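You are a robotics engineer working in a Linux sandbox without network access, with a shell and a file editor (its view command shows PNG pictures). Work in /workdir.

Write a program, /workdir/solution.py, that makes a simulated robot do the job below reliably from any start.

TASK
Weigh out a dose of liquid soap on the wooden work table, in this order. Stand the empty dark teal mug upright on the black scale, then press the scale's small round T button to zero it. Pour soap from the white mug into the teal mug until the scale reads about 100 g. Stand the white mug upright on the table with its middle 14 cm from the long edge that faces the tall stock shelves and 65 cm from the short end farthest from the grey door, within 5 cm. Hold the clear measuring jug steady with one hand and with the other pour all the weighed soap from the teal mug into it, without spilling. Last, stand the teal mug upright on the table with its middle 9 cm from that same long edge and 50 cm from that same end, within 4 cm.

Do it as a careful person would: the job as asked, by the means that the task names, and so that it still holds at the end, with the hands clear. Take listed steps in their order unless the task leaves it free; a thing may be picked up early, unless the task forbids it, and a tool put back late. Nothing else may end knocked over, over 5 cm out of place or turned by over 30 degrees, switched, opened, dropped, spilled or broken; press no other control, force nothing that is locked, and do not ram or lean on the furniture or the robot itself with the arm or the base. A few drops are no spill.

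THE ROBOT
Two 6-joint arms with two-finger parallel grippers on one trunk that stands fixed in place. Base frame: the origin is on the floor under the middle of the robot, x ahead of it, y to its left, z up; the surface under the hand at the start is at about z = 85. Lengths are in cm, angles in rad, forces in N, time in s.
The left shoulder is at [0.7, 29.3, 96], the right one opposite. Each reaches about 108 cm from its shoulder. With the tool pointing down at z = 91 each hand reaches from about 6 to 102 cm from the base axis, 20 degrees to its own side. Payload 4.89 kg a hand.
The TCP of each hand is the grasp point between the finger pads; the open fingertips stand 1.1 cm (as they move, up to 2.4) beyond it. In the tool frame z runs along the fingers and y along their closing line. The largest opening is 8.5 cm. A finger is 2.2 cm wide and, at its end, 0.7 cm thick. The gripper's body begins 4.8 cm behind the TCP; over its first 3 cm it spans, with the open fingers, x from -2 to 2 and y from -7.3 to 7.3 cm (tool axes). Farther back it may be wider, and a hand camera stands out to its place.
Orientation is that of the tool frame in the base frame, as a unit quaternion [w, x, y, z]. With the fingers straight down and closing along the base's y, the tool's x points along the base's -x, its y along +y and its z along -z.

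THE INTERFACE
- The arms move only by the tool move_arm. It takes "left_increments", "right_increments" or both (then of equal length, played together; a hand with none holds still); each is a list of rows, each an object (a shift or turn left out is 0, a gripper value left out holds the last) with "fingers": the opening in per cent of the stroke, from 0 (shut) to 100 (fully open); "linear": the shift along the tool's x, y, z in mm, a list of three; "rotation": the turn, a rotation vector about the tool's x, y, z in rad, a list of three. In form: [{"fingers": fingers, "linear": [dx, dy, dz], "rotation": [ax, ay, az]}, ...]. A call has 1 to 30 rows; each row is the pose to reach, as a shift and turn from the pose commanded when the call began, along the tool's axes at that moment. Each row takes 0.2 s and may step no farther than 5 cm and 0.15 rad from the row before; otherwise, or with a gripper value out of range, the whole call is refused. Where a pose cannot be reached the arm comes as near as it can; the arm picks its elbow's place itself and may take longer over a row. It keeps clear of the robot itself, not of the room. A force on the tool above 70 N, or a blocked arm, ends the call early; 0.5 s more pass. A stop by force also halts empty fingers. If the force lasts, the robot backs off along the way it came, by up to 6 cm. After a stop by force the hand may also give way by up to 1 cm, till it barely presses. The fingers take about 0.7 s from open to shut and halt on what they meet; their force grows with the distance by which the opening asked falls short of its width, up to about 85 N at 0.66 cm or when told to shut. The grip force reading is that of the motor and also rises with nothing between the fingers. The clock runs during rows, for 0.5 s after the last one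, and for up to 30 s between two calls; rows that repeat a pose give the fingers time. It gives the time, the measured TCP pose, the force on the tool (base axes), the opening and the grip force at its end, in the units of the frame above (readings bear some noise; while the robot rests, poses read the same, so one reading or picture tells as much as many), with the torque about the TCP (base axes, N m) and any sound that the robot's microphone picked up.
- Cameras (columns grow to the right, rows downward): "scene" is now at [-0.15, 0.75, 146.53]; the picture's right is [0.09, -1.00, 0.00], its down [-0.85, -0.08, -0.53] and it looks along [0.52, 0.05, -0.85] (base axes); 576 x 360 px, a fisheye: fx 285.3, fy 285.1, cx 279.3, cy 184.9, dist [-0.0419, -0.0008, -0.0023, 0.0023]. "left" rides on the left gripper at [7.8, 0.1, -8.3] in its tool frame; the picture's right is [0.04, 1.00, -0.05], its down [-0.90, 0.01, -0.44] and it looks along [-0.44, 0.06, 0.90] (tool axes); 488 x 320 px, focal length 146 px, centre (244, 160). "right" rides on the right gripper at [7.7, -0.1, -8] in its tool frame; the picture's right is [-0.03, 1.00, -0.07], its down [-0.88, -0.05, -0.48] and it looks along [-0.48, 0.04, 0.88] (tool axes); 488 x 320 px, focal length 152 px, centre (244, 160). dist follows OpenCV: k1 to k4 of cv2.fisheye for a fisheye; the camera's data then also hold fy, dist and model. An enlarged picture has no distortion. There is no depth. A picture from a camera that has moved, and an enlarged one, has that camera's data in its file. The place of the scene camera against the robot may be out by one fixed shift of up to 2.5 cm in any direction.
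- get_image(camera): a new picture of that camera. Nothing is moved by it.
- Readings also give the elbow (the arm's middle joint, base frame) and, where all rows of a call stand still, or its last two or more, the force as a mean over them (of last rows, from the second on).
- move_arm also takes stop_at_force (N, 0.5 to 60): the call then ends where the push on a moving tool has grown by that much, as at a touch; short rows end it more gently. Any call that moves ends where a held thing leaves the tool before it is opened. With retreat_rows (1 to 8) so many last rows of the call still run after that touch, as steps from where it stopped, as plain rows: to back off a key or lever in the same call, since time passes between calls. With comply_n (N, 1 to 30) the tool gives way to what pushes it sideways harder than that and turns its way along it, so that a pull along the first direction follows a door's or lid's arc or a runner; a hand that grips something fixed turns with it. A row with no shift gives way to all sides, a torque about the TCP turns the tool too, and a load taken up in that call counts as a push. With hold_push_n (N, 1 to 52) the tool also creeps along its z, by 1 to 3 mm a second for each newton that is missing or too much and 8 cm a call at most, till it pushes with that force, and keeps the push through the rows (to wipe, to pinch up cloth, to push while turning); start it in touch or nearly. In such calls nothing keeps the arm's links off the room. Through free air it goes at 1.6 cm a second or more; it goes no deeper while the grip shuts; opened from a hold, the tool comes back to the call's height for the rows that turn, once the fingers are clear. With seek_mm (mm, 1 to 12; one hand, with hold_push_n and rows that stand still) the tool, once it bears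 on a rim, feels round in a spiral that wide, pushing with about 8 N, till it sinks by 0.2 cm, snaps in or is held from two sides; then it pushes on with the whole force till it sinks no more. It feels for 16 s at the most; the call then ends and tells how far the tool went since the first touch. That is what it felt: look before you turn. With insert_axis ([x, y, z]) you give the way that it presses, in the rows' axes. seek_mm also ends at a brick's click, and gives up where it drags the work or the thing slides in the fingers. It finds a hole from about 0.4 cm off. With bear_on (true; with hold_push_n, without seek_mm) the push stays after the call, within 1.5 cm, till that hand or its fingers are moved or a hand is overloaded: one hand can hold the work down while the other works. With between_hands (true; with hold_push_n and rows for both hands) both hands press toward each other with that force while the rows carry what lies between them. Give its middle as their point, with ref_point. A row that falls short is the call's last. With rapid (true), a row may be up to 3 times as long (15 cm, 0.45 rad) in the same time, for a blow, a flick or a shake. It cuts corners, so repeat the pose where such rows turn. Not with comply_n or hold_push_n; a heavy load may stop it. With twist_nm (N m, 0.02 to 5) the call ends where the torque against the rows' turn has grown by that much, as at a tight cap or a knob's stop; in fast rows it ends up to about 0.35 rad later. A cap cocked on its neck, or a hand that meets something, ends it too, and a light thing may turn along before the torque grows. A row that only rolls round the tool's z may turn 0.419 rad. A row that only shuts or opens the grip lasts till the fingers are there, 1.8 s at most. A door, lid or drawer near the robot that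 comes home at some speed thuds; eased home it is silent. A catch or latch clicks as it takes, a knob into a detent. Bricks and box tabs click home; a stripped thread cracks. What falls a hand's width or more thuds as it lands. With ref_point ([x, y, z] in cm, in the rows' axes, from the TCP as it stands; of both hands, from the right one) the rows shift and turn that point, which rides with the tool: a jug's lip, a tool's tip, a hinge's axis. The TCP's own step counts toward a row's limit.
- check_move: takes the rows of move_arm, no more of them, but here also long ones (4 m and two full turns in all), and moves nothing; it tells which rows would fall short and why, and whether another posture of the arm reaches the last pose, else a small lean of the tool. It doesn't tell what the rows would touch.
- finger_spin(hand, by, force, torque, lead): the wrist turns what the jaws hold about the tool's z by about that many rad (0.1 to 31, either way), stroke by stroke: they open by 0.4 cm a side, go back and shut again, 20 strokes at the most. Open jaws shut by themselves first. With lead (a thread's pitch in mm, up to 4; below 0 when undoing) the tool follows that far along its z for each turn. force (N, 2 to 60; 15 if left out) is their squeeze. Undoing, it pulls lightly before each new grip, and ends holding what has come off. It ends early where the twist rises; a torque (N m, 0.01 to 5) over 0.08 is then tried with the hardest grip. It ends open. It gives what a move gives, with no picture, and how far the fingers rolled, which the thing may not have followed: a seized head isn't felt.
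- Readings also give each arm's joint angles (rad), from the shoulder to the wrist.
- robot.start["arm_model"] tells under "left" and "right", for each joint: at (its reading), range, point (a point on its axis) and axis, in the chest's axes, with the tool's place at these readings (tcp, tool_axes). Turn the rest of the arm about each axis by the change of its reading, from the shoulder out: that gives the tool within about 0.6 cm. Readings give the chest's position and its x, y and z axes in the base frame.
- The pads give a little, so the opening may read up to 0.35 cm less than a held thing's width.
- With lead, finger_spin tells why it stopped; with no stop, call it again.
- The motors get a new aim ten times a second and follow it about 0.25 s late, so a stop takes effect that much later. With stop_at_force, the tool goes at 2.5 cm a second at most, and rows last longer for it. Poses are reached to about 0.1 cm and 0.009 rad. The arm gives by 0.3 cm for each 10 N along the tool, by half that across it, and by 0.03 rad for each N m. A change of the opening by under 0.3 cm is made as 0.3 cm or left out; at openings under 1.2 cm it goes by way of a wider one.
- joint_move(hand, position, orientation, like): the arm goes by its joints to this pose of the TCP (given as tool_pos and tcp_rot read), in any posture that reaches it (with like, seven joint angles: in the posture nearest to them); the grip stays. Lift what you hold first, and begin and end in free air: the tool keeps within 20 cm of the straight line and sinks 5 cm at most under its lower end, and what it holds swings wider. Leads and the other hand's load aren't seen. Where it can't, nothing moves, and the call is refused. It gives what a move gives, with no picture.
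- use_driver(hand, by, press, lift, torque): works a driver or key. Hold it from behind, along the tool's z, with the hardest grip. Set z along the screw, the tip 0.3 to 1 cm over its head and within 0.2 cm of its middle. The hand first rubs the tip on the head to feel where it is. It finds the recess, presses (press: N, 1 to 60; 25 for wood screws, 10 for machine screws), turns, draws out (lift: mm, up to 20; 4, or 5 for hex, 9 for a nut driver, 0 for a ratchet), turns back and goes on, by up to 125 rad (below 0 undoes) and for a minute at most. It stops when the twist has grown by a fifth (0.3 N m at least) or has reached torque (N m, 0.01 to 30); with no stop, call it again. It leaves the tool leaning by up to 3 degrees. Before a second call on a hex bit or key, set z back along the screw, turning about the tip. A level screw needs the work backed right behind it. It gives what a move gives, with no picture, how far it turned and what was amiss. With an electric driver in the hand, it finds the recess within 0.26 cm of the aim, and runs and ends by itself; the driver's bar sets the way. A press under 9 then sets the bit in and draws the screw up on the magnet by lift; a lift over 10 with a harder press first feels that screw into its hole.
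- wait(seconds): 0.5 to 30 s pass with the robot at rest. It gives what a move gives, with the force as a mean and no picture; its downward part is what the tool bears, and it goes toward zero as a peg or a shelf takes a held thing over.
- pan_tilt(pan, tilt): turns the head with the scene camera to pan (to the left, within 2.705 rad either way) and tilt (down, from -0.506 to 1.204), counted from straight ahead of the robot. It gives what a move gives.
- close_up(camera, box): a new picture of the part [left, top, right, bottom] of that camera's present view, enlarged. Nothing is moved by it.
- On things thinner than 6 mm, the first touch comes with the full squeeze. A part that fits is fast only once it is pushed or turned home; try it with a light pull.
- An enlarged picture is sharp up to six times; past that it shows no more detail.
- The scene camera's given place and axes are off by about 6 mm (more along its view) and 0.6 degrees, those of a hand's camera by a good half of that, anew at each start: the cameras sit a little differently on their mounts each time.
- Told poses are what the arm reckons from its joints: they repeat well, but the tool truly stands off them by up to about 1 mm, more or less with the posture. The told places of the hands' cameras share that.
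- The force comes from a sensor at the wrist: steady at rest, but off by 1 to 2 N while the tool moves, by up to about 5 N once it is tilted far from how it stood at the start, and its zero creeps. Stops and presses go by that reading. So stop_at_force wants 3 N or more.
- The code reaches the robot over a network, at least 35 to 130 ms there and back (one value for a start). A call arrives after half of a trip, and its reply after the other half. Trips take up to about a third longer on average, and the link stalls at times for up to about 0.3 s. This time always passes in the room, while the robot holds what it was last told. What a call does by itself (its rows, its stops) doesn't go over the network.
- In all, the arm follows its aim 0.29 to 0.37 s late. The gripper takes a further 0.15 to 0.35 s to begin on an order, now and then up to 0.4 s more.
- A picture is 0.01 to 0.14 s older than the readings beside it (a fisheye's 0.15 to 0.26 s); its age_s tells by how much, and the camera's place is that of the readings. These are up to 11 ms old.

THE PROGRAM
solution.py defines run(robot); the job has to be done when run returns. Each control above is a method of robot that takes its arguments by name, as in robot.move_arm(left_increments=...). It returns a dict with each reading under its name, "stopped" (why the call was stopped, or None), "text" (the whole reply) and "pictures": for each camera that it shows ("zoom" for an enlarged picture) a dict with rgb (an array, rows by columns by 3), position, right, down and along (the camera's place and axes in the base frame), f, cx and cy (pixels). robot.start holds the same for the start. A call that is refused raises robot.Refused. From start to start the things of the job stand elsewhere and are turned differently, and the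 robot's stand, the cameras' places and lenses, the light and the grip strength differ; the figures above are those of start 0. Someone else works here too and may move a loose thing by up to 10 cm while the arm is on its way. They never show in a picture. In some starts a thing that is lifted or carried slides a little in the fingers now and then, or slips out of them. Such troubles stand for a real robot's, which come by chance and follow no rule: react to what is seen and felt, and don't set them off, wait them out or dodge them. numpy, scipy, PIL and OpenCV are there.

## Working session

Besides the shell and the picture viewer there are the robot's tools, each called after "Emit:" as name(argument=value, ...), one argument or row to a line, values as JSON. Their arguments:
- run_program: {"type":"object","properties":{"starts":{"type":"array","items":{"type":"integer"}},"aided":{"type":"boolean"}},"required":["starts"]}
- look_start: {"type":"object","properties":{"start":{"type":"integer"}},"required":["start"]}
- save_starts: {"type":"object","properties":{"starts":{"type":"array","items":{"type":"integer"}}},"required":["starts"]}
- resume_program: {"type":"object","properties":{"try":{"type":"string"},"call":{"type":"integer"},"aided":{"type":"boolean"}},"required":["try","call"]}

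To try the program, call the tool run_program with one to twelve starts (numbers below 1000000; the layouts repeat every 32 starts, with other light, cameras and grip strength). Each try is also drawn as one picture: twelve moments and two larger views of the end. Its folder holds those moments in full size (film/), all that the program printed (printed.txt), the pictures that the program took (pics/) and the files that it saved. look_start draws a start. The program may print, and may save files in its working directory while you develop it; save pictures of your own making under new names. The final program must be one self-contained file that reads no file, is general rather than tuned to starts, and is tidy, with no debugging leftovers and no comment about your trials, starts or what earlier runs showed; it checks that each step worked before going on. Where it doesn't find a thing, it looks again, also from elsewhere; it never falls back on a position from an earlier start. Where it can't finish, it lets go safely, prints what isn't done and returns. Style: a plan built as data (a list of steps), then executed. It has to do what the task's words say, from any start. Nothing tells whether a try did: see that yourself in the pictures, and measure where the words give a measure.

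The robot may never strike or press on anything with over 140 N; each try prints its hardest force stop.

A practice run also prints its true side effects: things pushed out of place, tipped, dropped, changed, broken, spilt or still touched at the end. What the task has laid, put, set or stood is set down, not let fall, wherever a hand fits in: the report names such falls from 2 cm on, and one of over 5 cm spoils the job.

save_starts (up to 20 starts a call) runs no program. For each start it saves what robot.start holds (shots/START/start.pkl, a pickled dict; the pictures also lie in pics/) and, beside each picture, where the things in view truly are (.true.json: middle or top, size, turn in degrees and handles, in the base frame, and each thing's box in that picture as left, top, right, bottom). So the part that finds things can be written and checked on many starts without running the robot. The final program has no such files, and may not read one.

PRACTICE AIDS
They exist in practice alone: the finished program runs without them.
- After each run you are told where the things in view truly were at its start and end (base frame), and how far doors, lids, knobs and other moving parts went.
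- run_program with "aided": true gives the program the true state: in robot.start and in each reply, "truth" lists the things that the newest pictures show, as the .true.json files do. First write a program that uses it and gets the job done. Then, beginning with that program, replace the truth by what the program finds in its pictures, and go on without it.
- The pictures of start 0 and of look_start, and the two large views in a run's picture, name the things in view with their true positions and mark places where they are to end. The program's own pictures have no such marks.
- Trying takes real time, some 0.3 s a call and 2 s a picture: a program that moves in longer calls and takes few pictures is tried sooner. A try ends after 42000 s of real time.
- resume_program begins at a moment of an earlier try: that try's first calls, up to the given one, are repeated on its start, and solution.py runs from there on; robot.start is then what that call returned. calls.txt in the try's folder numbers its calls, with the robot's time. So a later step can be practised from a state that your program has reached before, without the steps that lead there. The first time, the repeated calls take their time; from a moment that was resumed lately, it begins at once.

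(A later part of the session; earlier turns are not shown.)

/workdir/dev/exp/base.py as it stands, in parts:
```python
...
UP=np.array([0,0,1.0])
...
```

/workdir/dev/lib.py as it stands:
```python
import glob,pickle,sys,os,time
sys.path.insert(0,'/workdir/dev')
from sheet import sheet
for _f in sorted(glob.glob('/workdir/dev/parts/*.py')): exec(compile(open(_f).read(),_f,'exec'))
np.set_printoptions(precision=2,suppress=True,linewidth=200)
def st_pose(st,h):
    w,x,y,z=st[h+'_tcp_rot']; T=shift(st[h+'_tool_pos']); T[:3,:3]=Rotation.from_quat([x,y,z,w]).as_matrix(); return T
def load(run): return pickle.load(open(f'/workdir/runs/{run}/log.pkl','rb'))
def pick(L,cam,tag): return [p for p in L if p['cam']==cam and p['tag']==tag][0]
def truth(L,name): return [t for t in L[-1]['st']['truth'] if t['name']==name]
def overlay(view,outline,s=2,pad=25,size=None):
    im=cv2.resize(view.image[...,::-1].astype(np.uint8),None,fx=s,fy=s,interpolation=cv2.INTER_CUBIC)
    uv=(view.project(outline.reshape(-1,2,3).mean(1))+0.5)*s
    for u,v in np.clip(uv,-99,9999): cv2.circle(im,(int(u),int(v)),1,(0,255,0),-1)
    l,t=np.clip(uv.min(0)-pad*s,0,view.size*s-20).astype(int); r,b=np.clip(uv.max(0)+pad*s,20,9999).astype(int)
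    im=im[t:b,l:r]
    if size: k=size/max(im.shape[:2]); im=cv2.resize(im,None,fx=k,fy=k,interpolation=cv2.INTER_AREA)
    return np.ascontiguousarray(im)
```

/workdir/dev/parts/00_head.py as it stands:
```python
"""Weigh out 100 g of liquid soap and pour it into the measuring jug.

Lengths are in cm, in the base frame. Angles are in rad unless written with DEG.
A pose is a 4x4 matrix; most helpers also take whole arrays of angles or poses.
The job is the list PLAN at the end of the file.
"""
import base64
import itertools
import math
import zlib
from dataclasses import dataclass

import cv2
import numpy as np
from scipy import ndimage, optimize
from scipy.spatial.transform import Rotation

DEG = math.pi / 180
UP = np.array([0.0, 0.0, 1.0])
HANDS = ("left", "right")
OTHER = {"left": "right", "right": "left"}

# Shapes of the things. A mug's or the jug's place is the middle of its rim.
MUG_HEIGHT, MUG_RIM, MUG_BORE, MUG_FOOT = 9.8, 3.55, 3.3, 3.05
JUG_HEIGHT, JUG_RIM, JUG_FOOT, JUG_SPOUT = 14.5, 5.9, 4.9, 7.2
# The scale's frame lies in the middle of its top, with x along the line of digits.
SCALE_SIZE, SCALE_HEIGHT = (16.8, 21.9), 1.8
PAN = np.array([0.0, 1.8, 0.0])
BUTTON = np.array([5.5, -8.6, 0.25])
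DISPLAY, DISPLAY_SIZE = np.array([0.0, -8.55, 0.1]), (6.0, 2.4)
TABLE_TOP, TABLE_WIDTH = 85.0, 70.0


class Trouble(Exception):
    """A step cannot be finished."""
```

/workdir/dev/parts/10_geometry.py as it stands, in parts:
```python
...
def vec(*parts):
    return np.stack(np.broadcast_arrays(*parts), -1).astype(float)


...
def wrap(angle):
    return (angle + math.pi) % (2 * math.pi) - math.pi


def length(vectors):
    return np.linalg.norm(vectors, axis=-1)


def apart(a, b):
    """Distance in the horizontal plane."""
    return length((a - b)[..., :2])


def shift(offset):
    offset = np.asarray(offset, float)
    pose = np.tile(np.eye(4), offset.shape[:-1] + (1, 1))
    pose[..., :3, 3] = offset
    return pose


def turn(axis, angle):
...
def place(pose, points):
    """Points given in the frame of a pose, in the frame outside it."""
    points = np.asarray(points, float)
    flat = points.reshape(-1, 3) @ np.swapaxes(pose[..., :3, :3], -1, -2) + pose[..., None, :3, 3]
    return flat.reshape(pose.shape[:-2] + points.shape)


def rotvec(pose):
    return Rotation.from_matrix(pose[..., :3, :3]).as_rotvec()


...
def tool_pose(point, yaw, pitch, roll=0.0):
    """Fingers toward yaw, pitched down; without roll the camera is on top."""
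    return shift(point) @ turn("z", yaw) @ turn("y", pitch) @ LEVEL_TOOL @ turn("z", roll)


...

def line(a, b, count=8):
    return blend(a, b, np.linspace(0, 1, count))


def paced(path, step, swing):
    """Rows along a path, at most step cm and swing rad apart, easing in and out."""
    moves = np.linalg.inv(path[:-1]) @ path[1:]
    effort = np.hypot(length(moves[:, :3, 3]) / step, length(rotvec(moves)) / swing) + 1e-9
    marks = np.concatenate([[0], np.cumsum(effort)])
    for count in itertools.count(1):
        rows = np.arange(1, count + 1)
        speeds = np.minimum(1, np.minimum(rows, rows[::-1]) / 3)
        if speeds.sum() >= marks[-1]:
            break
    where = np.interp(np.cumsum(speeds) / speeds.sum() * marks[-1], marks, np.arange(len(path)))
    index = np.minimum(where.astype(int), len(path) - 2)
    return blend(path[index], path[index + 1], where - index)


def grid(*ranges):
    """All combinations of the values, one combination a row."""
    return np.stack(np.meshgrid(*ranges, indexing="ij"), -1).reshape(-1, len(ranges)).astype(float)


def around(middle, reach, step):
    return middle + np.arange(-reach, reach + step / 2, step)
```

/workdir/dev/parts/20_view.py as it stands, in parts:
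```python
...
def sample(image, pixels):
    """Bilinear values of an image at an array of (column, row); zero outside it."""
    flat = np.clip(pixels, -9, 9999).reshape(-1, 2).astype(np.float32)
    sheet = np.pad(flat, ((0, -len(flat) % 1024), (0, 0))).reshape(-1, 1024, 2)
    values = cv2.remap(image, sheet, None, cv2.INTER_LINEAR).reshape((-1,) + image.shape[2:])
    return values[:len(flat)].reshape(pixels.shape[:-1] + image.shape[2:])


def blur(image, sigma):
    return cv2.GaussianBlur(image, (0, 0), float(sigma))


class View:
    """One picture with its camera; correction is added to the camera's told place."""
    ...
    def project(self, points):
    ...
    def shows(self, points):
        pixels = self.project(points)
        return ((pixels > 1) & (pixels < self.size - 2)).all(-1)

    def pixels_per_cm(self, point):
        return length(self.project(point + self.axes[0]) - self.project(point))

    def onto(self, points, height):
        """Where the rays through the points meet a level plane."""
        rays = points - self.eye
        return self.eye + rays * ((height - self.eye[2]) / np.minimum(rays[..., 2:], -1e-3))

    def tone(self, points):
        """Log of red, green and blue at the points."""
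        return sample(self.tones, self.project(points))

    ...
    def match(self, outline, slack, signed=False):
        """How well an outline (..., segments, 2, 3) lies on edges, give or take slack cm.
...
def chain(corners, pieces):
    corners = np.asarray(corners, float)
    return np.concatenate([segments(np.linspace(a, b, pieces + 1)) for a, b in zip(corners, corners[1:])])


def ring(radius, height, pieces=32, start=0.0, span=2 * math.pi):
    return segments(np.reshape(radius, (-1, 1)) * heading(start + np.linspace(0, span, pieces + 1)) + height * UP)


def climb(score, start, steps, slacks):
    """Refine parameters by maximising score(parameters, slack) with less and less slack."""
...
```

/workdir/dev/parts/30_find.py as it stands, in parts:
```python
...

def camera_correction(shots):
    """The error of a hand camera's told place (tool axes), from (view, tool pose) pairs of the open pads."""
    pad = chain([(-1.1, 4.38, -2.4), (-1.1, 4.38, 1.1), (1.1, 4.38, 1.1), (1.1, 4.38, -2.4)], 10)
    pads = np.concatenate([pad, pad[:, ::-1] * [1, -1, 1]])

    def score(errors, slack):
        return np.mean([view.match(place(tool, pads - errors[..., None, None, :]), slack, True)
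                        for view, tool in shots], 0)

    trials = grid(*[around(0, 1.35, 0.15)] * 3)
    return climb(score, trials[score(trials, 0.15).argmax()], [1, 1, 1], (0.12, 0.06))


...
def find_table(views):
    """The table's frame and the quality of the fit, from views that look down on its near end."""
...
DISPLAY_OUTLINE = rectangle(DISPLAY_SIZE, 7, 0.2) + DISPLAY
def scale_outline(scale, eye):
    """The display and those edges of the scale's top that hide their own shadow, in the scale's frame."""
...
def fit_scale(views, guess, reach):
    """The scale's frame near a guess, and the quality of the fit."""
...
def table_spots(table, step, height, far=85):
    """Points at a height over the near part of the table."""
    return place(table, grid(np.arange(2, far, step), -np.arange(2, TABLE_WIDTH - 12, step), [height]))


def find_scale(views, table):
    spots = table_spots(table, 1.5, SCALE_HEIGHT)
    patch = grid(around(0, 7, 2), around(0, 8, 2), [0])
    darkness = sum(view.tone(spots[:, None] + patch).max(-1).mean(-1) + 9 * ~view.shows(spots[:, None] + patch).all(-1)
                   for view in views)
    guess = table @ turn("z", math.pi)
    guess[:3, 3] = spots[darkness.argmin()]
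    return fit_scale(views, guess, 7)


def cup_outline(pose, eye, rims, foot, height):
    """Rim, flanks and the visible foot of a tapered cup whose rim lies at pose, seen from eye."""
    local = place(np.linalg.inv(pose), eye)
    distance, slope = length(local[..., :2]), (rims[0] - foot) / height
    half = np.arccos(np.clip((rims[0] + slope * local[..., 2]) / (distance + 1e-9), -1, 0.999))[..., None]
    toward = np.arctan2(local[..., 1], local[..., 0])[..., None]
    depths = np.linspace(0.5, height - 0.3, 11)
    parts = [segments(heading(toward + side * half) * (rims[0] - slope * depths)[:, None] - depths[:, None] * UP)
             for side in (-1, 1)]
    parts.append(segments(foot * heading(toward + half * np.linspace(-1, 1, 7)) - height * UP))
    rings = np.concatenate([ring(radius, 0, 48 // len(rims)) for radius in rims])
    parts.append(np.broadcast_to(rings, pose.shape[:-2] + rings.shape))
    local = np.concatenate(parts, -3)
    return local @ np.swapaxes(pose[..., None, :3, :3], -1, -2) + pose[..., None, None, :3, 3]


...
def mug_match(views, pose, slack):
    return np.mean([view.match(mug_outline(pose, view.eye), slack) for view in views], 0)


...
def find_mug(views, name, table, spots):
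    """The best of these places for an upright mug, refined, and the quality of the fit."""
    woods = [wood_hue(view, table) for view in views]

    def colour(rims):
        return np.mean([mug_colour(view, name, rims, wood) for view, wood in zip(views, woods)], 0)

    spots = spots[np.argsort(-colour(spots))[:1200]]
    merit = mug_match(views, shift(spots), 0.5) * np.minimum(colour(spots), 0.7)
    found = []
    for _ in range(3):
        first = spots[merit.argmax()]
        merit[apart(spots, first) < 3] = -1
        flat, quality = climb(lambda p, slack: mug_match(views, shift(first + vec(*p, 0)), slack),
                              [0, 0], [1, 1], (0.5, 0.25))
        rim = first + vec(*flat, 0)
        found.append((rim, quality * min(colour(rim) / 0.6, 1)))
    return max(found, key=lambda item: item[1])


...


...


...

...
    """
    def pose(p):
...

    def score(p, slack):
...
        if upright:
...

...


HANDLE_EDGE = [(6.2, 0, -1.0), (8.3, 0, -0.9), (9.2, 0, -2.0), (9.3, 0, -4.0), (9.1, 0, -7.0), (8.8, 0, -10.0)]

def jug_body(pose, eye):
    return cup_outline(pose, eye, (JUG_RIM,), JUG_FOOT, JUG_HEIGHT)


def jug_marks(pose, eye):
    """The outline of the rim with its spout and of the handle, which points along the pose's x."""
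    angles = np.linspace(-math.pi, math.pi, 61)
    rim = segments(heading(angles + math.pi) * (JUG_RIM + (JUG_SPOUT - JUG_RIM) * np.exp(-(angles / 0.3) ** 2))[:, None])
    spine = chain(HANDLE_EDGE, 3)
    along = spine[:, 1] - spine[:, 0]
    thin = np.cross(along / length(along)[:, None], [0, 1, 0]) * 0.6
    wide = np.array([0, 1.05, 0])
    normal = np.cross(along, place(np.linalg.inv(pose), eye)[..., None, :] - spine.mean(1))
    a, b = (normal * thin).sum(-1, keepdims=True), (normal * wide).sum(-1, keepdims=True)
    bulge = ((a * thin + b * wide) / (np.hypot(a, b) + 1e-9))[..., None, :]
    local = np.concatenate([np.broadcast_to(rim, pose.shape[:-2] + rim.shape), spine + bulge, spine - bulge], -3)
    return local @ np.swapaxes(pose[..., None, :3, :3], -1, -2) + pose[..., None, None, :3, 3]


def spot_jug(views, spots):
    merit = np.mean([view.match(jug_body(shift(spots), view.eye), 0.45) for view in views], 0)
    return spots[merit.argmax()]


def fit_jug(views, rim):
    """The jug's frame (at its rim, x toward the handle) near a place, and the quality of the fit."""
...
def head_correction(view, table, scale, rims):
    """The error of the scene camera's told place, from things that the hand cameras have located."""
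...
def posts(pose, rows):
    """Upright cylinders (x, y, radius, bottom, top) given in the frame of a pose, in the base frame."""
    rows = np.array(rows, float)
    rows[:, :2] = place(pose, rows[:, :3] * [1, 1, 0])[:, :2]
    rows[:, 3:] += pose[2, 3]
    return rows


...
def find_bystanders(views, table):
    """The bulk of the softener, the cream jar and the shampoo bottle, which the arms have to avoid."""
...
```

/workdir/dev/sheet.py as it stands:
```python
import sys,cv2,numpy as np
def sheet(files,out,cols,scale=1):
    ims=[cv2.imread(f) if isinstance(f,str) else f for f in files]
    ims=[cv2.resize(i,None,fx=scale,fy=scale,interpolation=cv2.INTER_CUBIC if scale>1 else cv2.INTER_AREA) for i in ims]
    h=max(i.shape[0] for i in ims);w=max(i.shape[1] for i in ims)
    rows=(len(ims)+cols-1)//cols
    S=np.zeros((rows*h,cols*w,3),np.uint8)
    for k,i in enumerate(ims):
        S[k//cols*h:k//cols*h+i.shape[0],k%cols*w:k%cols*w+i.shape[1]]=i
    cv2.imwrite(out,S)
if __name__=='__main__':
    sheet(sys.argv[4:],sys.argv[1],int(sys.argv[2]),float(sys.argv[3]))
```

View /workdir/pics/a.png

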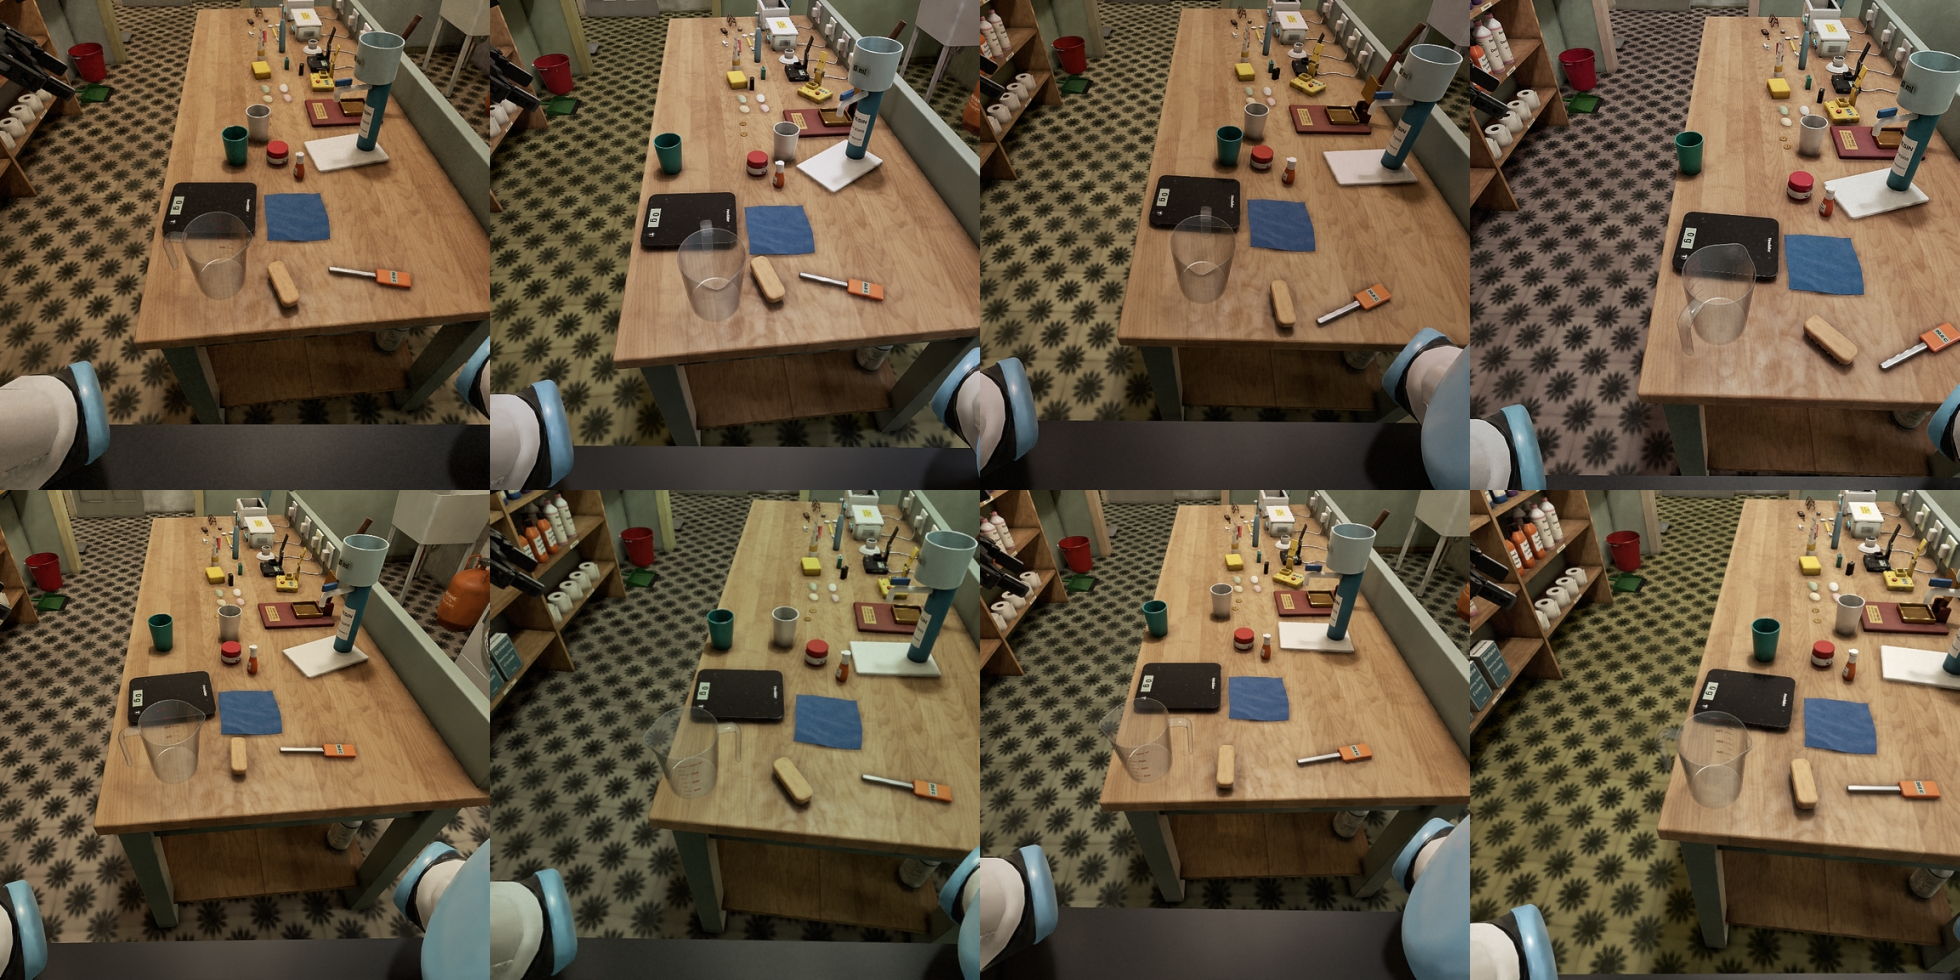

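```bash
cd /workdir && cat > dev/glyph3.py <<'E'
import sys; sys.path.insert(0,'dev')
from lib import *
D=pickle.load(open(sys.argv[1],'rb'))
def cell(ink,x0,w=1.2,y0=1.08,y1=-0.96,dy=0): 
    X,Y=np.meshgrid(x0+.01+.02*np.arange(round(w/.02)),y0-.01-.02*np.arange(round((y0-y1)/.02))+dy); return sample(ink.astype(np.float32),vec((X+2.99)/.02,(1.19-Y)/.02))
G={d:[] for d in '0123456789g'}
for v,ink in D:
    if len(str(v))!=2: continue
    ink=ink/np.percentile(ink[10:-10,20:-20],95)
    for k,c in enumerate(str(v)): G[c].append(cell(ink,-2.16+1.2*k))
    G['g'].append(cell(ink,.84,1.32))
M=np.hstack([np.mean(G[d],0) for d in '0123456789g'])
S=cv2.resize(M,(111,17),interpolation=cv2.INTER_AREA)
for r in np.clip(np.round((S-.08)/.85*2),0,2).astype(int): print(''.join('.+#'[k] for k in r))
E
python dev/glyph3.py dev/ink.pkl > dev/font.txt; cat dev/font.txt
cat > dev/parts/34_font.py <<E
# The display's type, 0.12 cm a character: ten digits, each ten wide, and the "g".
TYPE = """
$(cat dev/font.txt)
"""


E
cat > dev/parts/35_read.py <<'E'
def lettering(grams):
    """The ink of the display (20 by 50) when it shows this weight."""
    glyphs = np.array([[".+#".index(mark) for mark in row] for row in TYPE.split()], np.float32)
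    minus = np.zeros((len(glyphs), 6), np.float32)
    minus[8:10, 1:5] = 2
    signs = [minus if sign == "-" else glyphs[:, 10 * int(sign):10 * int(sign) + 10] for sign in str(grams)]
    text = np.hstack(signs + [0 * minus[:, 1:], glyphs[:, 100:]])
    return np.pad(text, ((1, 2), ((50 - text.shape[1]) // 2,) * 2))


def standardised(images):
    flat = np.reshape(images, (len(images), -1))
    flat = flat - flat.mean(-1, keepdims=True)
    return flat / (length(flat)[:, None] + 1e-9)


WEIGHTS = np.arange(-99, 400)
LETTERINGS = standardised([lettering(grams)[1:-1, 1:-1] for grams in WEIGHTS])


def read_display(view, scale):
    """The weight that the display shows, and how alike the lettering is (1 at best)."""
    def score(p, slack):
        return view.match(place(scale @ shift(vec(p[..., 0], p[..., 1], 0)), DISPLAY_OUTLINE), slack, True)

    trials = grid(around(0, 1.5, 0.25), around(0, 1.5, 0.25))
    offset, _ = climb(score, trials[score(trials, 0.2).argmax()], [1, 1], (0.1,))
    x, y = np.meshgrid(np.linspace(-3.1, 3.1, 156), np.linspace(1.3, -1.3, 66))
    grey = sample(view.image, view.project(place(scale, DISPLAY + vec(x + offset[0], y + offset[1], 0)))).mean(-1)
    paper = cv2.morphologyEx(grey, cv2.MORPH_CLOSE, np.ones((19, 19)))
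    ink = cv2.blur(1 - (grey + 5) / (paper + 5), (3, 3))
    crops = [ink[4 + down::3, 4 + right::3][:18, :48] for down in range(7) for right in range(7)]
    likeness = (standardised(crops) @ LETTERINGS.T).max(0)
    return int(WEIGHTS[likeness.argmax()]), likeness.max()


E
python - <<'E'
import re
s=open('/workdir/dev/parts/30_find.py').read()
add='''def refine_mug(view, rim):
    """The place of an upright mug close to a hand camera, its height included, and the quality of the fit."""
    trials = rim + grid(*[around(0, 1.2, 0.3)] * 3)
    first = trials[mug_match([view], shift(trials), 0.2).argmax()]
    return climb(lambda p, slack: mug_match([view], shift(p), slack), first, [1, 1, 1], (0.15, 0.06))


MUG_LIP = np.concatenate([ring(MUG_RIM, 0, 40), ring(MUG_BORE, 0, 40)])


def fit_held(view, mug, upright):
    """The pose of a held mug that was last seen at the pose mug, and the quality of the fit.

    The jaws close along the pose's y. In an upright mug the floor or the soap's edge shows the lean.
    """
    def pose(p):
        return mug @ shift(p[..., :3]) @ turn("y", p[..., 3])

    def score(p, slack):
        merit = view.match(place(pose(p), MUG_LIP), slack) - 0.3 * p[..., 3] ** 2
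        if upright:
            depth = np.clip(p[..., 4, None, None, None], 2, MUG_HEIGHT - 0.3)
            inner = ring(1, 0) * (MUG_BORE - (MUG_RIM - MUG_FOOT) * depth / MUG_HEIGHT) - depth * UP
            inner = inner @ np.swapaxes(pose(p)[..., None, :3, :3], -1, -2) + pose(p)[..., None, None, :3, 3]
            merit = merit + 0.5 * view.match(inner, slack)
        return merit

    trials = grid(around(0, 2.1, 0.3), around(0, 0.3, 0.3), around(-0.9, 2.1, 0.3), [0], [0])
    first = trials[view.match(place(pose(trials), MUG_LIP), 0.15).argmax()]
    trials = first + grid([0], [0], [0], around(0, 30, 1) * DEG, np.arange(2, MUG_HEIGHT, 0.3))
    best, _ = climb(score, trials[score(trials, 0.12).argmax()], [1, 1, 1, 0.15, 3], (0.12, 0.05))
    return pose(best), view.match(place(pose(best), MUG_LIP), 0.05)


HANDLE_EDGE ='''
s=s.replace('HANDLE_EDGE =',add,1); open('/workdir/dev/parts/30_find.py','w').write(s.rstrip('\n')+'\n\n\n')
for f in('00_head','10_geometry','20_view'):
    s=open(f'/workdir/dev/parts/{f}.py').read(); open(f'/workdir/dev/parts/{f}.py','w').write(s.rstrip('\n')+'\n\n\n')
E
cat > dev/t_read.py <<'E'
import sys; sys.path.insert(0,'dev')
from lib import *
L4=load('004_start0');L5=load('005_start0'); L6=load('006_start0'); T=shift([66.3,0.1,86.8])@turn('z',173*DEG)
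Z=[p for p in L5 if p['cam']=='left' and p['f']>200][8:26]
data=list(zip(Z,[0,0,14,19,27,30,36,39,46,49,56,59,67,71,78,82,85,87]))+list(zip(L6[:11],[88,88,89,90,90,90,95,96,None,None,None]))+[(L5[27],82),(L4[6],45),(L4[8],'hidden'),(L6[18],7),(L6[22],4),(L6[26],2)]
t=time.time()
print([(v,*np.round(read_display(View(p),T),2).tolist()) for p,v in data],(time.time()-t)/len(data))
S=pickle.load(open('dev/survey.pkl','rb'))
for s in range(1,9):
    L=load(f'007_start{s}'); V=lambda c,t:(lambda p:View(p,st_pose(p['st'],c)[:3,:3]@S[s]['corr'][c]))(pick(L,c,t))
    print(s,[np.round(read_display(v,S[s]['scale']),2).tolist() for v in(View(pick(L,'scene','scale'),S[s]['cs']),V('left','scale'),V('right','scale'))],end=' ')
    c=np.array(truth(L,'tooth mug')[0]['centre'])+[0,0,4.9]; r,q=refine_mug(V('left','teal near'),c+[.5,-.5,.5]); print(r-c,round(q,2))
corr={h:camera_correction([(View(L4[i]),st_pose(L4[i]['st'],h)) for i in I])[0] for h,I in(('left',[0,1]),('right',[11,12]))}; print(corr)
ims=[]
for L,i,up in((L4,2,1),(L4,3,1),(L4,13,1),(L4,14,1),(L4,15,1),(L5,1,0),(L5,26,0),(L6,11,1),(L6,13,1),(L6,14,1),(L6,15,0),(L6,24,0)):
    p=L[i]; h=p['cam']; tool=st_pose(p['st'],h); v=View(p,tool[:3,:3]@corr[h]); G=tool_pose([0,0,-3.8 if L is not L6 or i==11 else -4.8],0,45*DEG); M=tool@np.linalg.inv(G)
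    t=time.time(); m,q=fit_held(v,M,up); D=np.linalg.inv(M)@m; c=place(m,[0,0,-4.9]); tr=min([x for x in p['st']['truth'] if x['name']=='tooth mug'],key=lambda x:length(x['centre']-c))
    print(p['tag'],D[:3,3],round(rotvec(D)[1]/DEG,1),round(q,2),'err',c-tr['centre'],tr['tilt'],round(time.time()-t,2)); ims.append(overlay(v,place(m,MUG_LIP),size=320))
sheet(ims,'pics/a.png',6)
E
python dev/t_read.py
```

```text
...............................................................................................................
..+###++.....++++.....++#+++....++++#+.......+##+..++##++#+....+++++...++++++++...+####+....+###++.............
.+######+...+###+....+######+..+##++##+.....+###+..+###++++...######+..+++++###..+##++##+..+######+............
.+#+..##+..+++##+....+#+..+##..+#+..+##.....####+..+#+.......+##..+++.......+##..##+..+##..##+..+#+............
.##+..+##.....+#+.....+...+##...+...+##....+#+##+..+#+.......##+............##+..##+..+##.+##+..+##...+##+++#+.
+##+..+##.....+#+.........+##.......+#+...+#+.##+..##+++++..+##+.+.........+#+...+#+..+#+.+##+..+##+.+##++###+.
+##+..+##+....+#+........+##+....++##+....##..##+..#######+.+######++.....+##.....+####+...##+..+##+.##+..+##+.
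+##+..+##+....+#+.......+##+.....+###+...+#+..##+..+++.++##++###++##+.....##+....+##++##+..+##++###++##+...##+.
+##+..+##+....+#+......+##+........++#+.+##..+##+........##++##+..+##+...+##.....##+..+##+..+##++##++##....##+.
.##+..+##.....+#+.....+##+...........##++########+.......##++##+..+##+...+#+....+##+...##+......+##.+##+...##+.
.+#+..+##.....+#+....+##.......##...+##+++++++###+.+#+..+##+.##+..+##....##+....+##+..+##+.++...+##.+##+..+##+.
.+##++##+..+++###++.+###+++++..+#+++###.......##+..###++###..+##++##+...+##+.....###++###..+##++##+..+##++###+.
..+####+...+#######++########+..++###++.......+#+...+####+....+####+....+##.......+#####+...+####+...+####+##+.
....++............+...+..+..+......+..................++........++..................+++.......++.......+...##+.
.....................................................................................................++...+##+.
..........+++.......+.........##+.......+++.......++..................++........+....................+##++##+..
..........++++++....++++......#####++...++++++....+++++...............+++++.....++++..................++###+...
[(0, 0.0, 0.95), (0, 0.0, 0.95), (14, 14.0, 0.92), (19, 19.0, 0.93), (27, 27.0, 0.92), (30, 30.0, 0.91), (36, 36.0, 0.91), (39, 39.0, 0.91), (46, 46.0, 0.94), (49, 49.0, 0.94), (56, 56.0, 0.94), (59, 59.0, 0.94), (67, 67.0, 0.93), (71, 71.0, 0.91), (78, 78.0, 0.92), (82, 82.0, 0.93), (85, 85.0, 0.92), (87, 87.0, 0.92), (88, 88.0, 0.96), (88, 88.0, 0.96), (89, 89.0, 0.97), (90, 90.0, 0.97), (90, 90.0, 0.97), (90, 90.0, 0.97), (95, 95.0, 0.96), (96, 96.0, 0.97), (None, 96.0, 0.97), (None, 96.0, 0.97), (None, 96.0, 0.97), (82, 82.0, 0.96), (45, 45.0, 0.94), ('hidden', 45.0, 0.75), (7, 7.0, 0.93), (4, 4.0, 0.94), (2, 2.0, 0.95)] 0.032851055690220426
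1 [[0.0, 0.96], [0.0, 0.82], [0.0, 0.94]] [-0.04  0.03  0.21] 0.68
2 [[0.0, 0.96], [0.0, 0.91], [0.0, 0.92]] [-0.03 -0.07 -0.16] 0.67
3 [[0.0, 0.96], [0.0, 0.95], [0.0, 0.92]] [ 0.05 -0.05 -0.16] 0.63
4 [[0.0, 0.96], [0.0, 0.95], [0.0, 0.9]] [ 0.19 -0.07 -0.09] 0.65
5 [[0.0, 0.96], [0.0, 0.9], [0.0, 0.92]] [ 0.09 -0.07 -0.12] 0.67
6 [[0.0, 0.96], [0.0, 0.95], [0.0, 0.94]] [-0.01 -0.08 -0.14] 0.64
7 [[0.0, 0.96], [0.0, 0.89], [0.0, 0.95]] [ 0.1   0.01 -0.09] 0.65
8 [[0.0, 0.96], [0.0, 0.95], [0.0, 0.89]] [ 0.01 -0.2  -0.11] 0.65
{'left': array([ 0.32,  0.11, -0.35]), 'right': array([ 0.3 , -0.21,  0.42])}
teal at [ 0.59 -0.03  0.29] 0.1 0.69 err [-0.05 -0.08  0.36] 0 0.18
teal held [ 0.64 -0.05  0.28] 0.4 0.7 err [ 0.01 -0.04  0.41] 0 0.18
white at [0.55 0.07 0.14] 1.7 0.59 err [ 0.   -0.06  0.3 ] 0 0.17
white held [ 0.6   0.05 -1.12] 2.2 0.62 err [-0.04  0.15  0.33] 3 0.16
white by [ 0.66  0.01 -1.1 ] 4.0 0.61 err [-0.11 -0.03  0.33] 3 0.18
40 [ 0.57  0.03 -1.09] 3.5 0.59 err [-0.12  0.18  0.35] 42 0.09
64 [ 0.62  0.03 -1.1 ] 5.0 0.51 err [-0.1   0.22  0.34] 66 0.1
after [ 0.58  0.02 -1.09] 1.1 0.62 err [-0.17  0.06  0.36] 3 0.17
teal full [1.05 0.02 0.39] -0.9 0.72 err [-0.02 -0.07  0.37] 0 0.16
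teal up [1.03 0.03 0.39] -1.0 0.7 err [-0.03 -0.12  0.4 ] 0 0.17
tilt 86 [1.74 0.01 1.03] 3.3 0.59 err [-0.03 -0.42  0.01] 90 0.09
tilt 110 [ 1.5  -0.03  0.35] -4.9 0.58 err [-0.09 -0.28 -0.32] 110 0.08
```

View /workdir/pics/a.png

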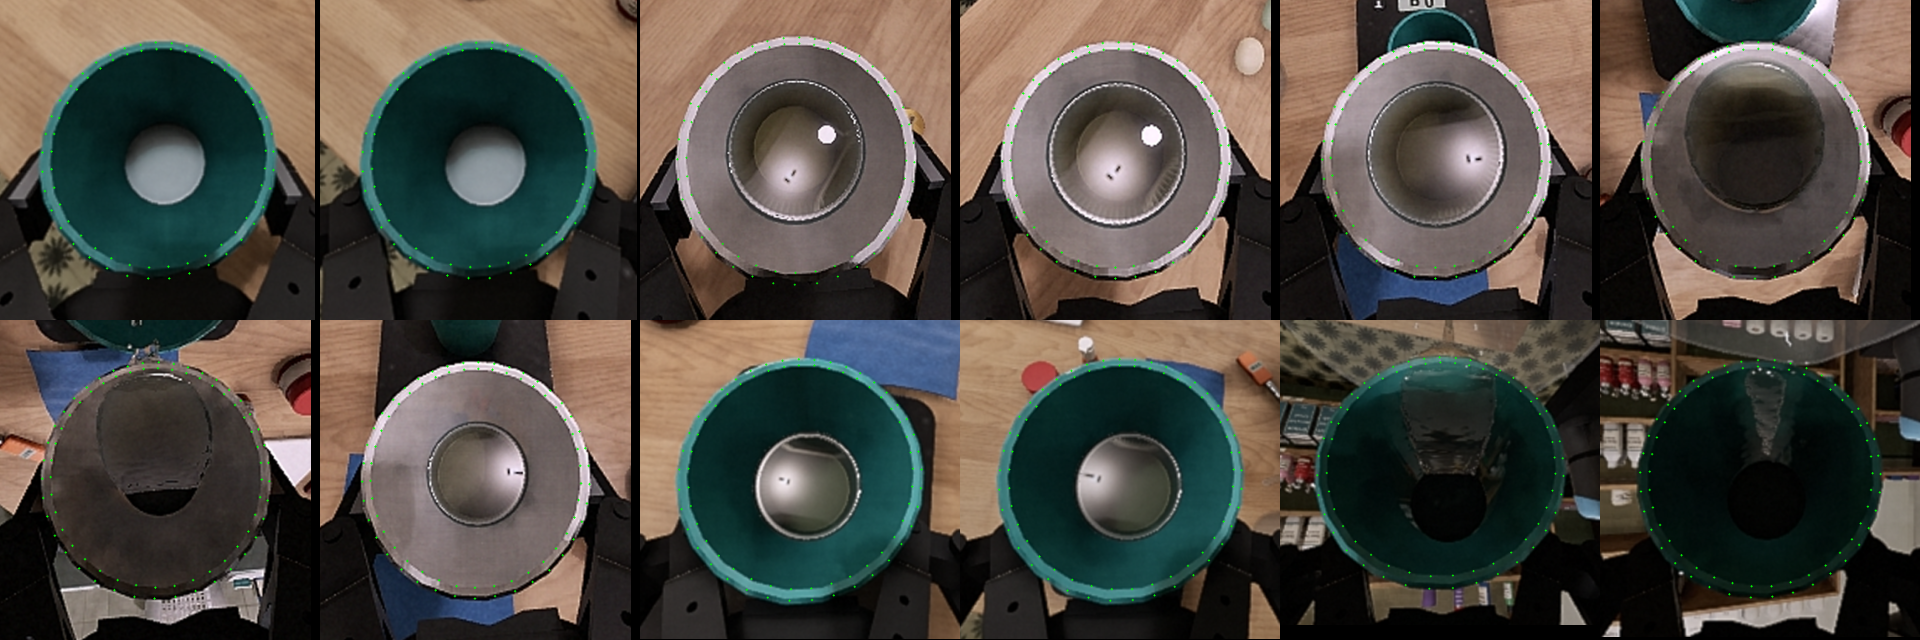

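```bash
cd /workdir && python - <<'E'
rows=open('dev/font.txt').read().split()
rows=[r if i<14 else '.'*100+r[100:] for i,r in enumerate(rows)]
open('dev/parts/34_font.py','w').write('# The display\'s type, 0.12 cm a mark: ten digits, each ten marks wide, and the "g".\nTYPE = """\n'+'\n'.join(rows)+'\n"""\n\n\n')
s=open('dev/parts/00_head.py').read().replace('import base64\n','').replace('import zlib\n','').replace('from scipy import ndimage, optimize\n','from scipy import optimize\nfrom scipy.spatial.distance import cdist\n')
open('dev/parts/00_head.py','w').write(s)
s=open('dev/parts/20_view.py').read(); a=s.index('    def onto'); b=s.index('    def tone'); open('dev/parts/20_view.py','w').write(s[:a]+s[b:])
s=open('dev/parts/10_geometry.py').read(); a=s.index('def line('); b=s.index('def paced'); s=s[:a]+s[b:]
s=s.replace('def rotvec(pose):','''def place_each(poses, outlines):
    """Like place, with an outline of its own for each pose."""
    return outlines @ np.swapaxes(poses[..., None, :3, :3], -1, -2) + poses[..., None, None, :3, 3]


def origin(pose):
    return pose[..., :3, 3]


def yaw_of(pose):
    return np.arctan2(pose[..., 1, 0], pose[..., 0, 0])


def rotvec(pose):''')
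open('dev/parts/10_geometry.py','w').write(s)
s=open('dev/parts/30_find.py').read()
s=s.replace('''    local = np.concatenate(parts, -3)
    return local @ np.swapaxes(pose[..., None, :3, :3], -1, -2) + pose[..., None, None, :3, 3]''','''    return place_each(pose, np.concatenate(parts, -3))''')
s=s.replace('''    local = np.concatenate([np.broadcast_to(rim, pose.shape[:-2] + rim.shape), spine + bulge, spine - bulge], -3)
    return local @ np.swapaxes(pose[..., None, :3, :3], -1, -2) + pose[..., None, None, :3, 3]''','''    rim = np.broadcast_to(rim, pose.shape[:-2] + rim.shape)
    return place_each(pose, np.concatenate([rim, spine + bulge, spine - bulge], -3))''')
a=s.index('def fit_held'); b=s.index('HANDLE_EDGE =')
s=s[:a]+'''def inner_ring(depth):
    """The outline of a level inside a mug."""
    depth = np.clip(depth, 1.5, MUG_DEPTH)[..., None, None, None]
    return ring(1, 0) * (MUG_BORE - (MUG_RIM - MUG_FOOT) * depth / MUG_HEIGHT) - depth * UP


def fit_held(view, mug, upright):
    """The pose of a mug in the jaws, near the pose mug, and the quality of the fit.

    The jaws close along the pose's y. Only in an upright mug the floor or the soap's edge shows the lean.
    """
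    def pose(p):
        return mug @ shift(p[..., :3]) @ turn("y", p[..., 3] * upright)

    def score(p, slack):
        level = view.match(place_each(pose(p), inner_ring(p[..., 4])), slack)
        return view.match(place(pose(p), MUG_LIP), slack) + 0.5 * upright * level - 0.3 * p[..., 3] ** 2

    trials = grid(around(0, 2.1, 0.3), around(0, 0.6, 0.3), around(-0.6, 2.4, 0.3), [0], [0])
    first = trials[view.match(place(pose(trials), MUG_LIP), 0.15).argmax()]
    trials = first + grid([0], [0], [0], around(0, 30, 1.5) * DEG, np.arange(1.5, MUG_DEPTH, 0.3))
    best, _ = climb(score, trials[score(trials, 0.12).argmax()], [1, 1, 1, 0.15, 3], (0.12, 0.05))
    return pose(best), view.match(place(pose(best), MUG_LIP), 0.05)


def soap_level(view, mug):
    """How high the soap stands in an upright mug in the jaws."""
    depths = np.arange(1.5, MUG_DEPTH, 0.1)
    distinct = view.match(place(mug, inner_ring(depths)), 0.05)
    return MUG_DEPTH - depths[np.argmax(distinct > 0.7 * distinct.max())]


'''+s[b:]
a=s.index('def find_scale'); 
s=s[:a]+'''def refine_scale(view, guess):
    """The frame of the scale close to a hand camera, its height included, and the quality of the fit."""
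    def pose(p):
        return guess @ shift(p[..., :3]) @ turn("z", p[..., 3])

    def score(p, slack):
        return view.match(place(pose(p), scale_outline(guess, view.eye)), slack, True) - 0.02 * p[..., 2] ** 2

    best, quality = climb(score, [0, 0, 0, 0], [1, 1, 1, 0.1], (0.5, 0.25, 0.1))
    return pose(best), quality


'''+s[a:]
open('dev/parts/30_find.py','w').write(s)
s=open('dev/parts/00_head.py').read().replace('MUG_HEIGHT, MUG_RIM, MUG_BORE, MUG_FOOT = 9.8, 3.55, 3.3, 3.05','MUG_HEIGHT, MUG_DEPTH, MUG_RIM, MUG_BORE, MUG_FOOT = 9.8, 9.5, 3.55, 3.3, 3.05')
open('dev/parts/00_head.py','w').write(s)
E
cat > dev/parts/40_arm.py <<'E'
# ---------------------------------------------------------------- the arms

# The right arm; the left one is its mirror image. A ball is (x, y, z, radius).
SHOULDER = np.array([6.0, -42.0, 96.0])
UPPER_ARM, FOREARM, WRIST_SIDE, WRIST_LINK, HAND_LENGTH = 42.5, 39.2, 13.4, 10.0, 24.2
JOINT_LOW = np.array([-2.96, -1.65, 0.15, -1.15, 0.2, -3.04])
JOINT_HIGH = np.array([2.96, 1.95, 2.86, 4.76, 2.9, 3.04])
MIRROR = np.diag([1.0, -1.0, 1.0, 1.0])
UPPER_ARM_BALLS = np.array([(0, 13.8, z, 5.5) for z in (14, 21, 28, 35)] + [(0, 13.8, UPPER_ARM, 7)])
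FOREARM_BALLS = np.array([(0, 0.7, 0, 6.5)] + [(0, 0.7, z, 4.5) for z in (8, 14, 20, 26, 32)] + [(0, -1, FOREARM, 5)])
WRIST_BALLS = np.array([(0, -6.5, 0, 4.3), (-2, 0, 0, 5), (4, 0, 0, 4.3)])
HAND_BALLS = np.array([(0, 0, -26, 5), (0, 0, -21, 4.3), (0, 0, -17, 4.3), (0, 0, -13, 4.3), (0, 0, -9, 4.2),
                       (-4, 0, -12, 2), (8.3, 0, -9.3, 2.4), (5, 0, -10.5, 1.8)]
                      + [(0, side * y, z, radius) for side in (-1, 1)
                         for y, z, radius in ((5, -7, 2.4), (5.4, -4, 2), (4.6, -1.5, 1.3), (4.4, 0.5, 1.3))])
MUG_BALLS = np.array([(0, 0, -MUG_HEIGHT / 2, MUG_RIM)] + [(*point, 0.6) for depth in (0.5, MUG_HEIGHT - 0.5)
                                                          for point in ring(3.2, -depth, 8)[:, 0]])
TRUNK = (-5, 0, 12, 0, 160)
CLEARANCE, LOW_CLUTTER = 0.6, 2.0


def sided(hand, pose):
    return MIRROR @ pose @ MIRROR if hand == "left" else pose


def link_frames(joints):
    """The frames of the right arm's upper arm, forearm, wrist and tool."""
    swing, lean, bend, nod, wag, roll = np.moveaxis(joints, -1, 0)
    upper = shift(SHOULDER) @ turn("z", swing) @ turn("y", lean)
    fore = upper @ shift(UPPER_ARM * UP) @ turn("y", bend)
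    wrist = fore @ shift([0, WRIST_SIDE, FOREARM]) @ turn("y", -nod)
    flange = wrist @ shift([WRIST_LINK, 0, 0]) @ turn("x", math.pi / 2 - wag) @ turn("z", -roll)
    return upper, fore, wrist, flange @ turn("y", math.pi) @ shift(HAND_LENGTH * UP)


def solve_arm(hand, tool):
    """The joint angles for a tool pose, elbow up. Out of reach the elbow is straight, beyond its limit."""
    flange = sided(hand, tool) @ shift(-HAND_LENGTH * UP) @ turn("y", math.pi)
    x, y, z = np.moveaxis(origin(flange) - SHOULDER, -1, 0)
    out = np.sqrt(np.maximum(x * x + y * y - WRIST_SIDE ** 2, 0))
    swing = np.arctan2(y, x) - np.arctan2(WRIST_SIDE, out)
    local = turn("z", -swing) @ flange
    wag, slope = np.arccos(np.clip(-local[..., 1, 2], -1, 1)), np.arctan2(local[..., 0, 2], local[..., 2, 2])
    roll = -yaw_of(turn("x", wag - math.pi / 2) @ turn("y", -slope) @ local)
    out, z = out - WRIST_LINK * np.cos(slope), z + WRIST_LINK * np.sin(slope)
    bend = np.arccos(np.clip((out * out + z * z - UPPER_ARM ** 2 - FOREARM ** 2) / (2 * UPPER_ARM * FOREARM), -1, 1))
    lean = np.arctan2(out, z) - np.arctan2(FOREARM * np.sin(bend), UPPER_ARM + FOREARM * np.cos(bend))
    middle = (JOINT_LOW[3] + JOINT_HIGH[3]) / 2
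    return vec(swing, lean, bend, middle + wrap(lean + bend - slope - middle), wag, roll)


def balls_at(pose, balls):
    centres = place(pose, balls[:, :3])
    return np.concatenate([centres, np.broadcast_to(balls[:, 3:], centres.shape[:-1] + (1,))], -1)


def arm_balls(hand, tool, grip=None):
    """Balls that cover the arm, the wrist, the hand and, if there is a grip, the mug."""
    upper, fore, wrist, _ = link_frames(solve_arm(hand, tool))
    side = MIRROR if hand == "left" else np.eye(4)
    arm = np.concatenate([balls_at(side @ upper, UPPER_ARM_BALLS), balls_at(side @ fore, FOREARM_BALLS)], -2)
    mug = [] if grip is None else [balls_at(tool @ np.linalg.inv(grip), MUG_BALLS)]
    return [arm, balls_at(side @ wrist, WRIST_BALLS), balls_at(tool, HAND_BALLS)] + mug


def gap_between(balls, others):
    """The least gap between each set of balls and one other set."""
    gaps = (cdist(balls[..., :3].reshape(-1, 3), others[:, :3]) - others[:, 3]).min(-1)
    return (gaps.reshape(balls.shape[:-1]) - balls[..., 3]).min(-1)


def unease(room, needed=CLEARANCE):
    """The cost of coming this close to something."""
    return np.where(room >= needed, np.exp(-room / 1.5), np.inf)


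@dataclass
class Space:
    """What one arm has to keep clear of: the table top, upright cylinders and balls."""
    hand: str
    top: float
    posts: np.ndarray
    balls: np.ndarray

    def room(self, tools, grip):
        """For each tool pose the gaps to all obstacles; 0.05 rad to a joint's limit count as 1 cm."""
        parts = arm_balls(self.hand, tools, grip)
        balls, arm, hand = np.concatenate(parts, -2), parts[0], parts[2]
        z, radius = balls[..., 2, None], balls[..., 3, None]
        beside = cdist(balls[..., :2].reshape(-1, 2), self.posts[:, :2]).reshape(z.shape[:-1] + (-1,)) - self.posts[:, 2]
        beyond = np.maximum(z - self.posts[:, 4], self.posts[:, 3] - z)
        to_posts = (np.hypot(np.maximum(beside, 0), np.maximum(beyond, 0)) - radius).min(-2)
        to_table = (hand[..., 2] - hand[..., 3]).min(-1) - self.top - LOW_CLUTTER
        front, arm = hand[..., 3:, None, :], arm[..., None, :, :]
        to_itself = (length((front - arm)[..., :3]) - (front + arm)[..., 3]).min((-1, -2))
        joints = solve_arm(self.hand, tools)
        to_limits = 20 * np.minimum(joints - JOINT_LOW, JOINT_HIGH - joints)
        return np.concatenate([to_posts, vec(to_table, to_itself, gap_between(balls, self.balls)), to_limits], -1)

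    def cost(self, paths, grip=None, given_ends=False):
        """How tight each path of tool poses is; infinite where it cannot be gone."""
        room = self.room(paths, grip)
        needed = np.minimum(CLEARANCE, room[:, [0, -1]].min(1) - 0.2) if given_ends else CLEARANCE
        jumps = np.abs(np.diff(solve_arm(self.hand, paths), axis=1)).max((1, 2))
        return np.where(jumps < 0.9, unease(room.min(1), needed).sum(-1), np.inf)

    def route(self, start, end, grip=None):
        """A clear path of tool poses, or None. With a grip it keeps the mug upright."""
        paths = swings(self.hand, start, end) if grip is None else carries(self.hand, start, end, grip)
        travel = length(np.diff(origin(paths @ shift(-10 * UP)), axis=1)).sum(-1)
        costs = self.cost(paths, grip, True) + 0.002 * travel
        return paths[costs.argmin()] if np.isfinite(costs.min()) else None


def detours(start, end, swerves):
    """Curves from one list of values to another that bulge by each of the swerves."""
    time = np.linspace(0, 1, 30)[:, None]
    return start + (end - start) * time * time * (3 - 2 * time) + np.sin(math.pi * time) * swerves[:, None]


def swings(hand, start, end):
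    swerves = grid([0, -0.25, -0.5, 0.2], [0, -0.1, -0.2, -0.35, -0.5], [0, -0.3], [0], [0], [0])
    swerves[:, 3] = swerves[:, 1] + swerves[:, 2]
    return sided(hand, link_frames(detours(solve_arm(hand, start), solve_arm(hand, end), swerves))[3])


def carries(hand, start, end, grip):
    """The hand turns that way round which keeps the wrist's roll off its stop."""
    tools = np.array([start, end])
    mugs = tools @ np.linalg.inv(grip)
    arm_yaws = solve_arm(hand, tools)[:, 0] * (-1 if hand == "left" else 1)
    ends = np.column_stack([origin(mugs), arm_yaws + (yaw_of(mugs) - arm_yaws) % (2 * math.pi)])
    swerves = grid([0, -10, 10], [0, -10, 10], [0, 4, 8, 14, 20], [0, -0.35, 0.35])
    curves = detours(*ends, swerves)
    return shift(curves[..., :3]) @ turn("z", curves[..., 3]) @ grip


E
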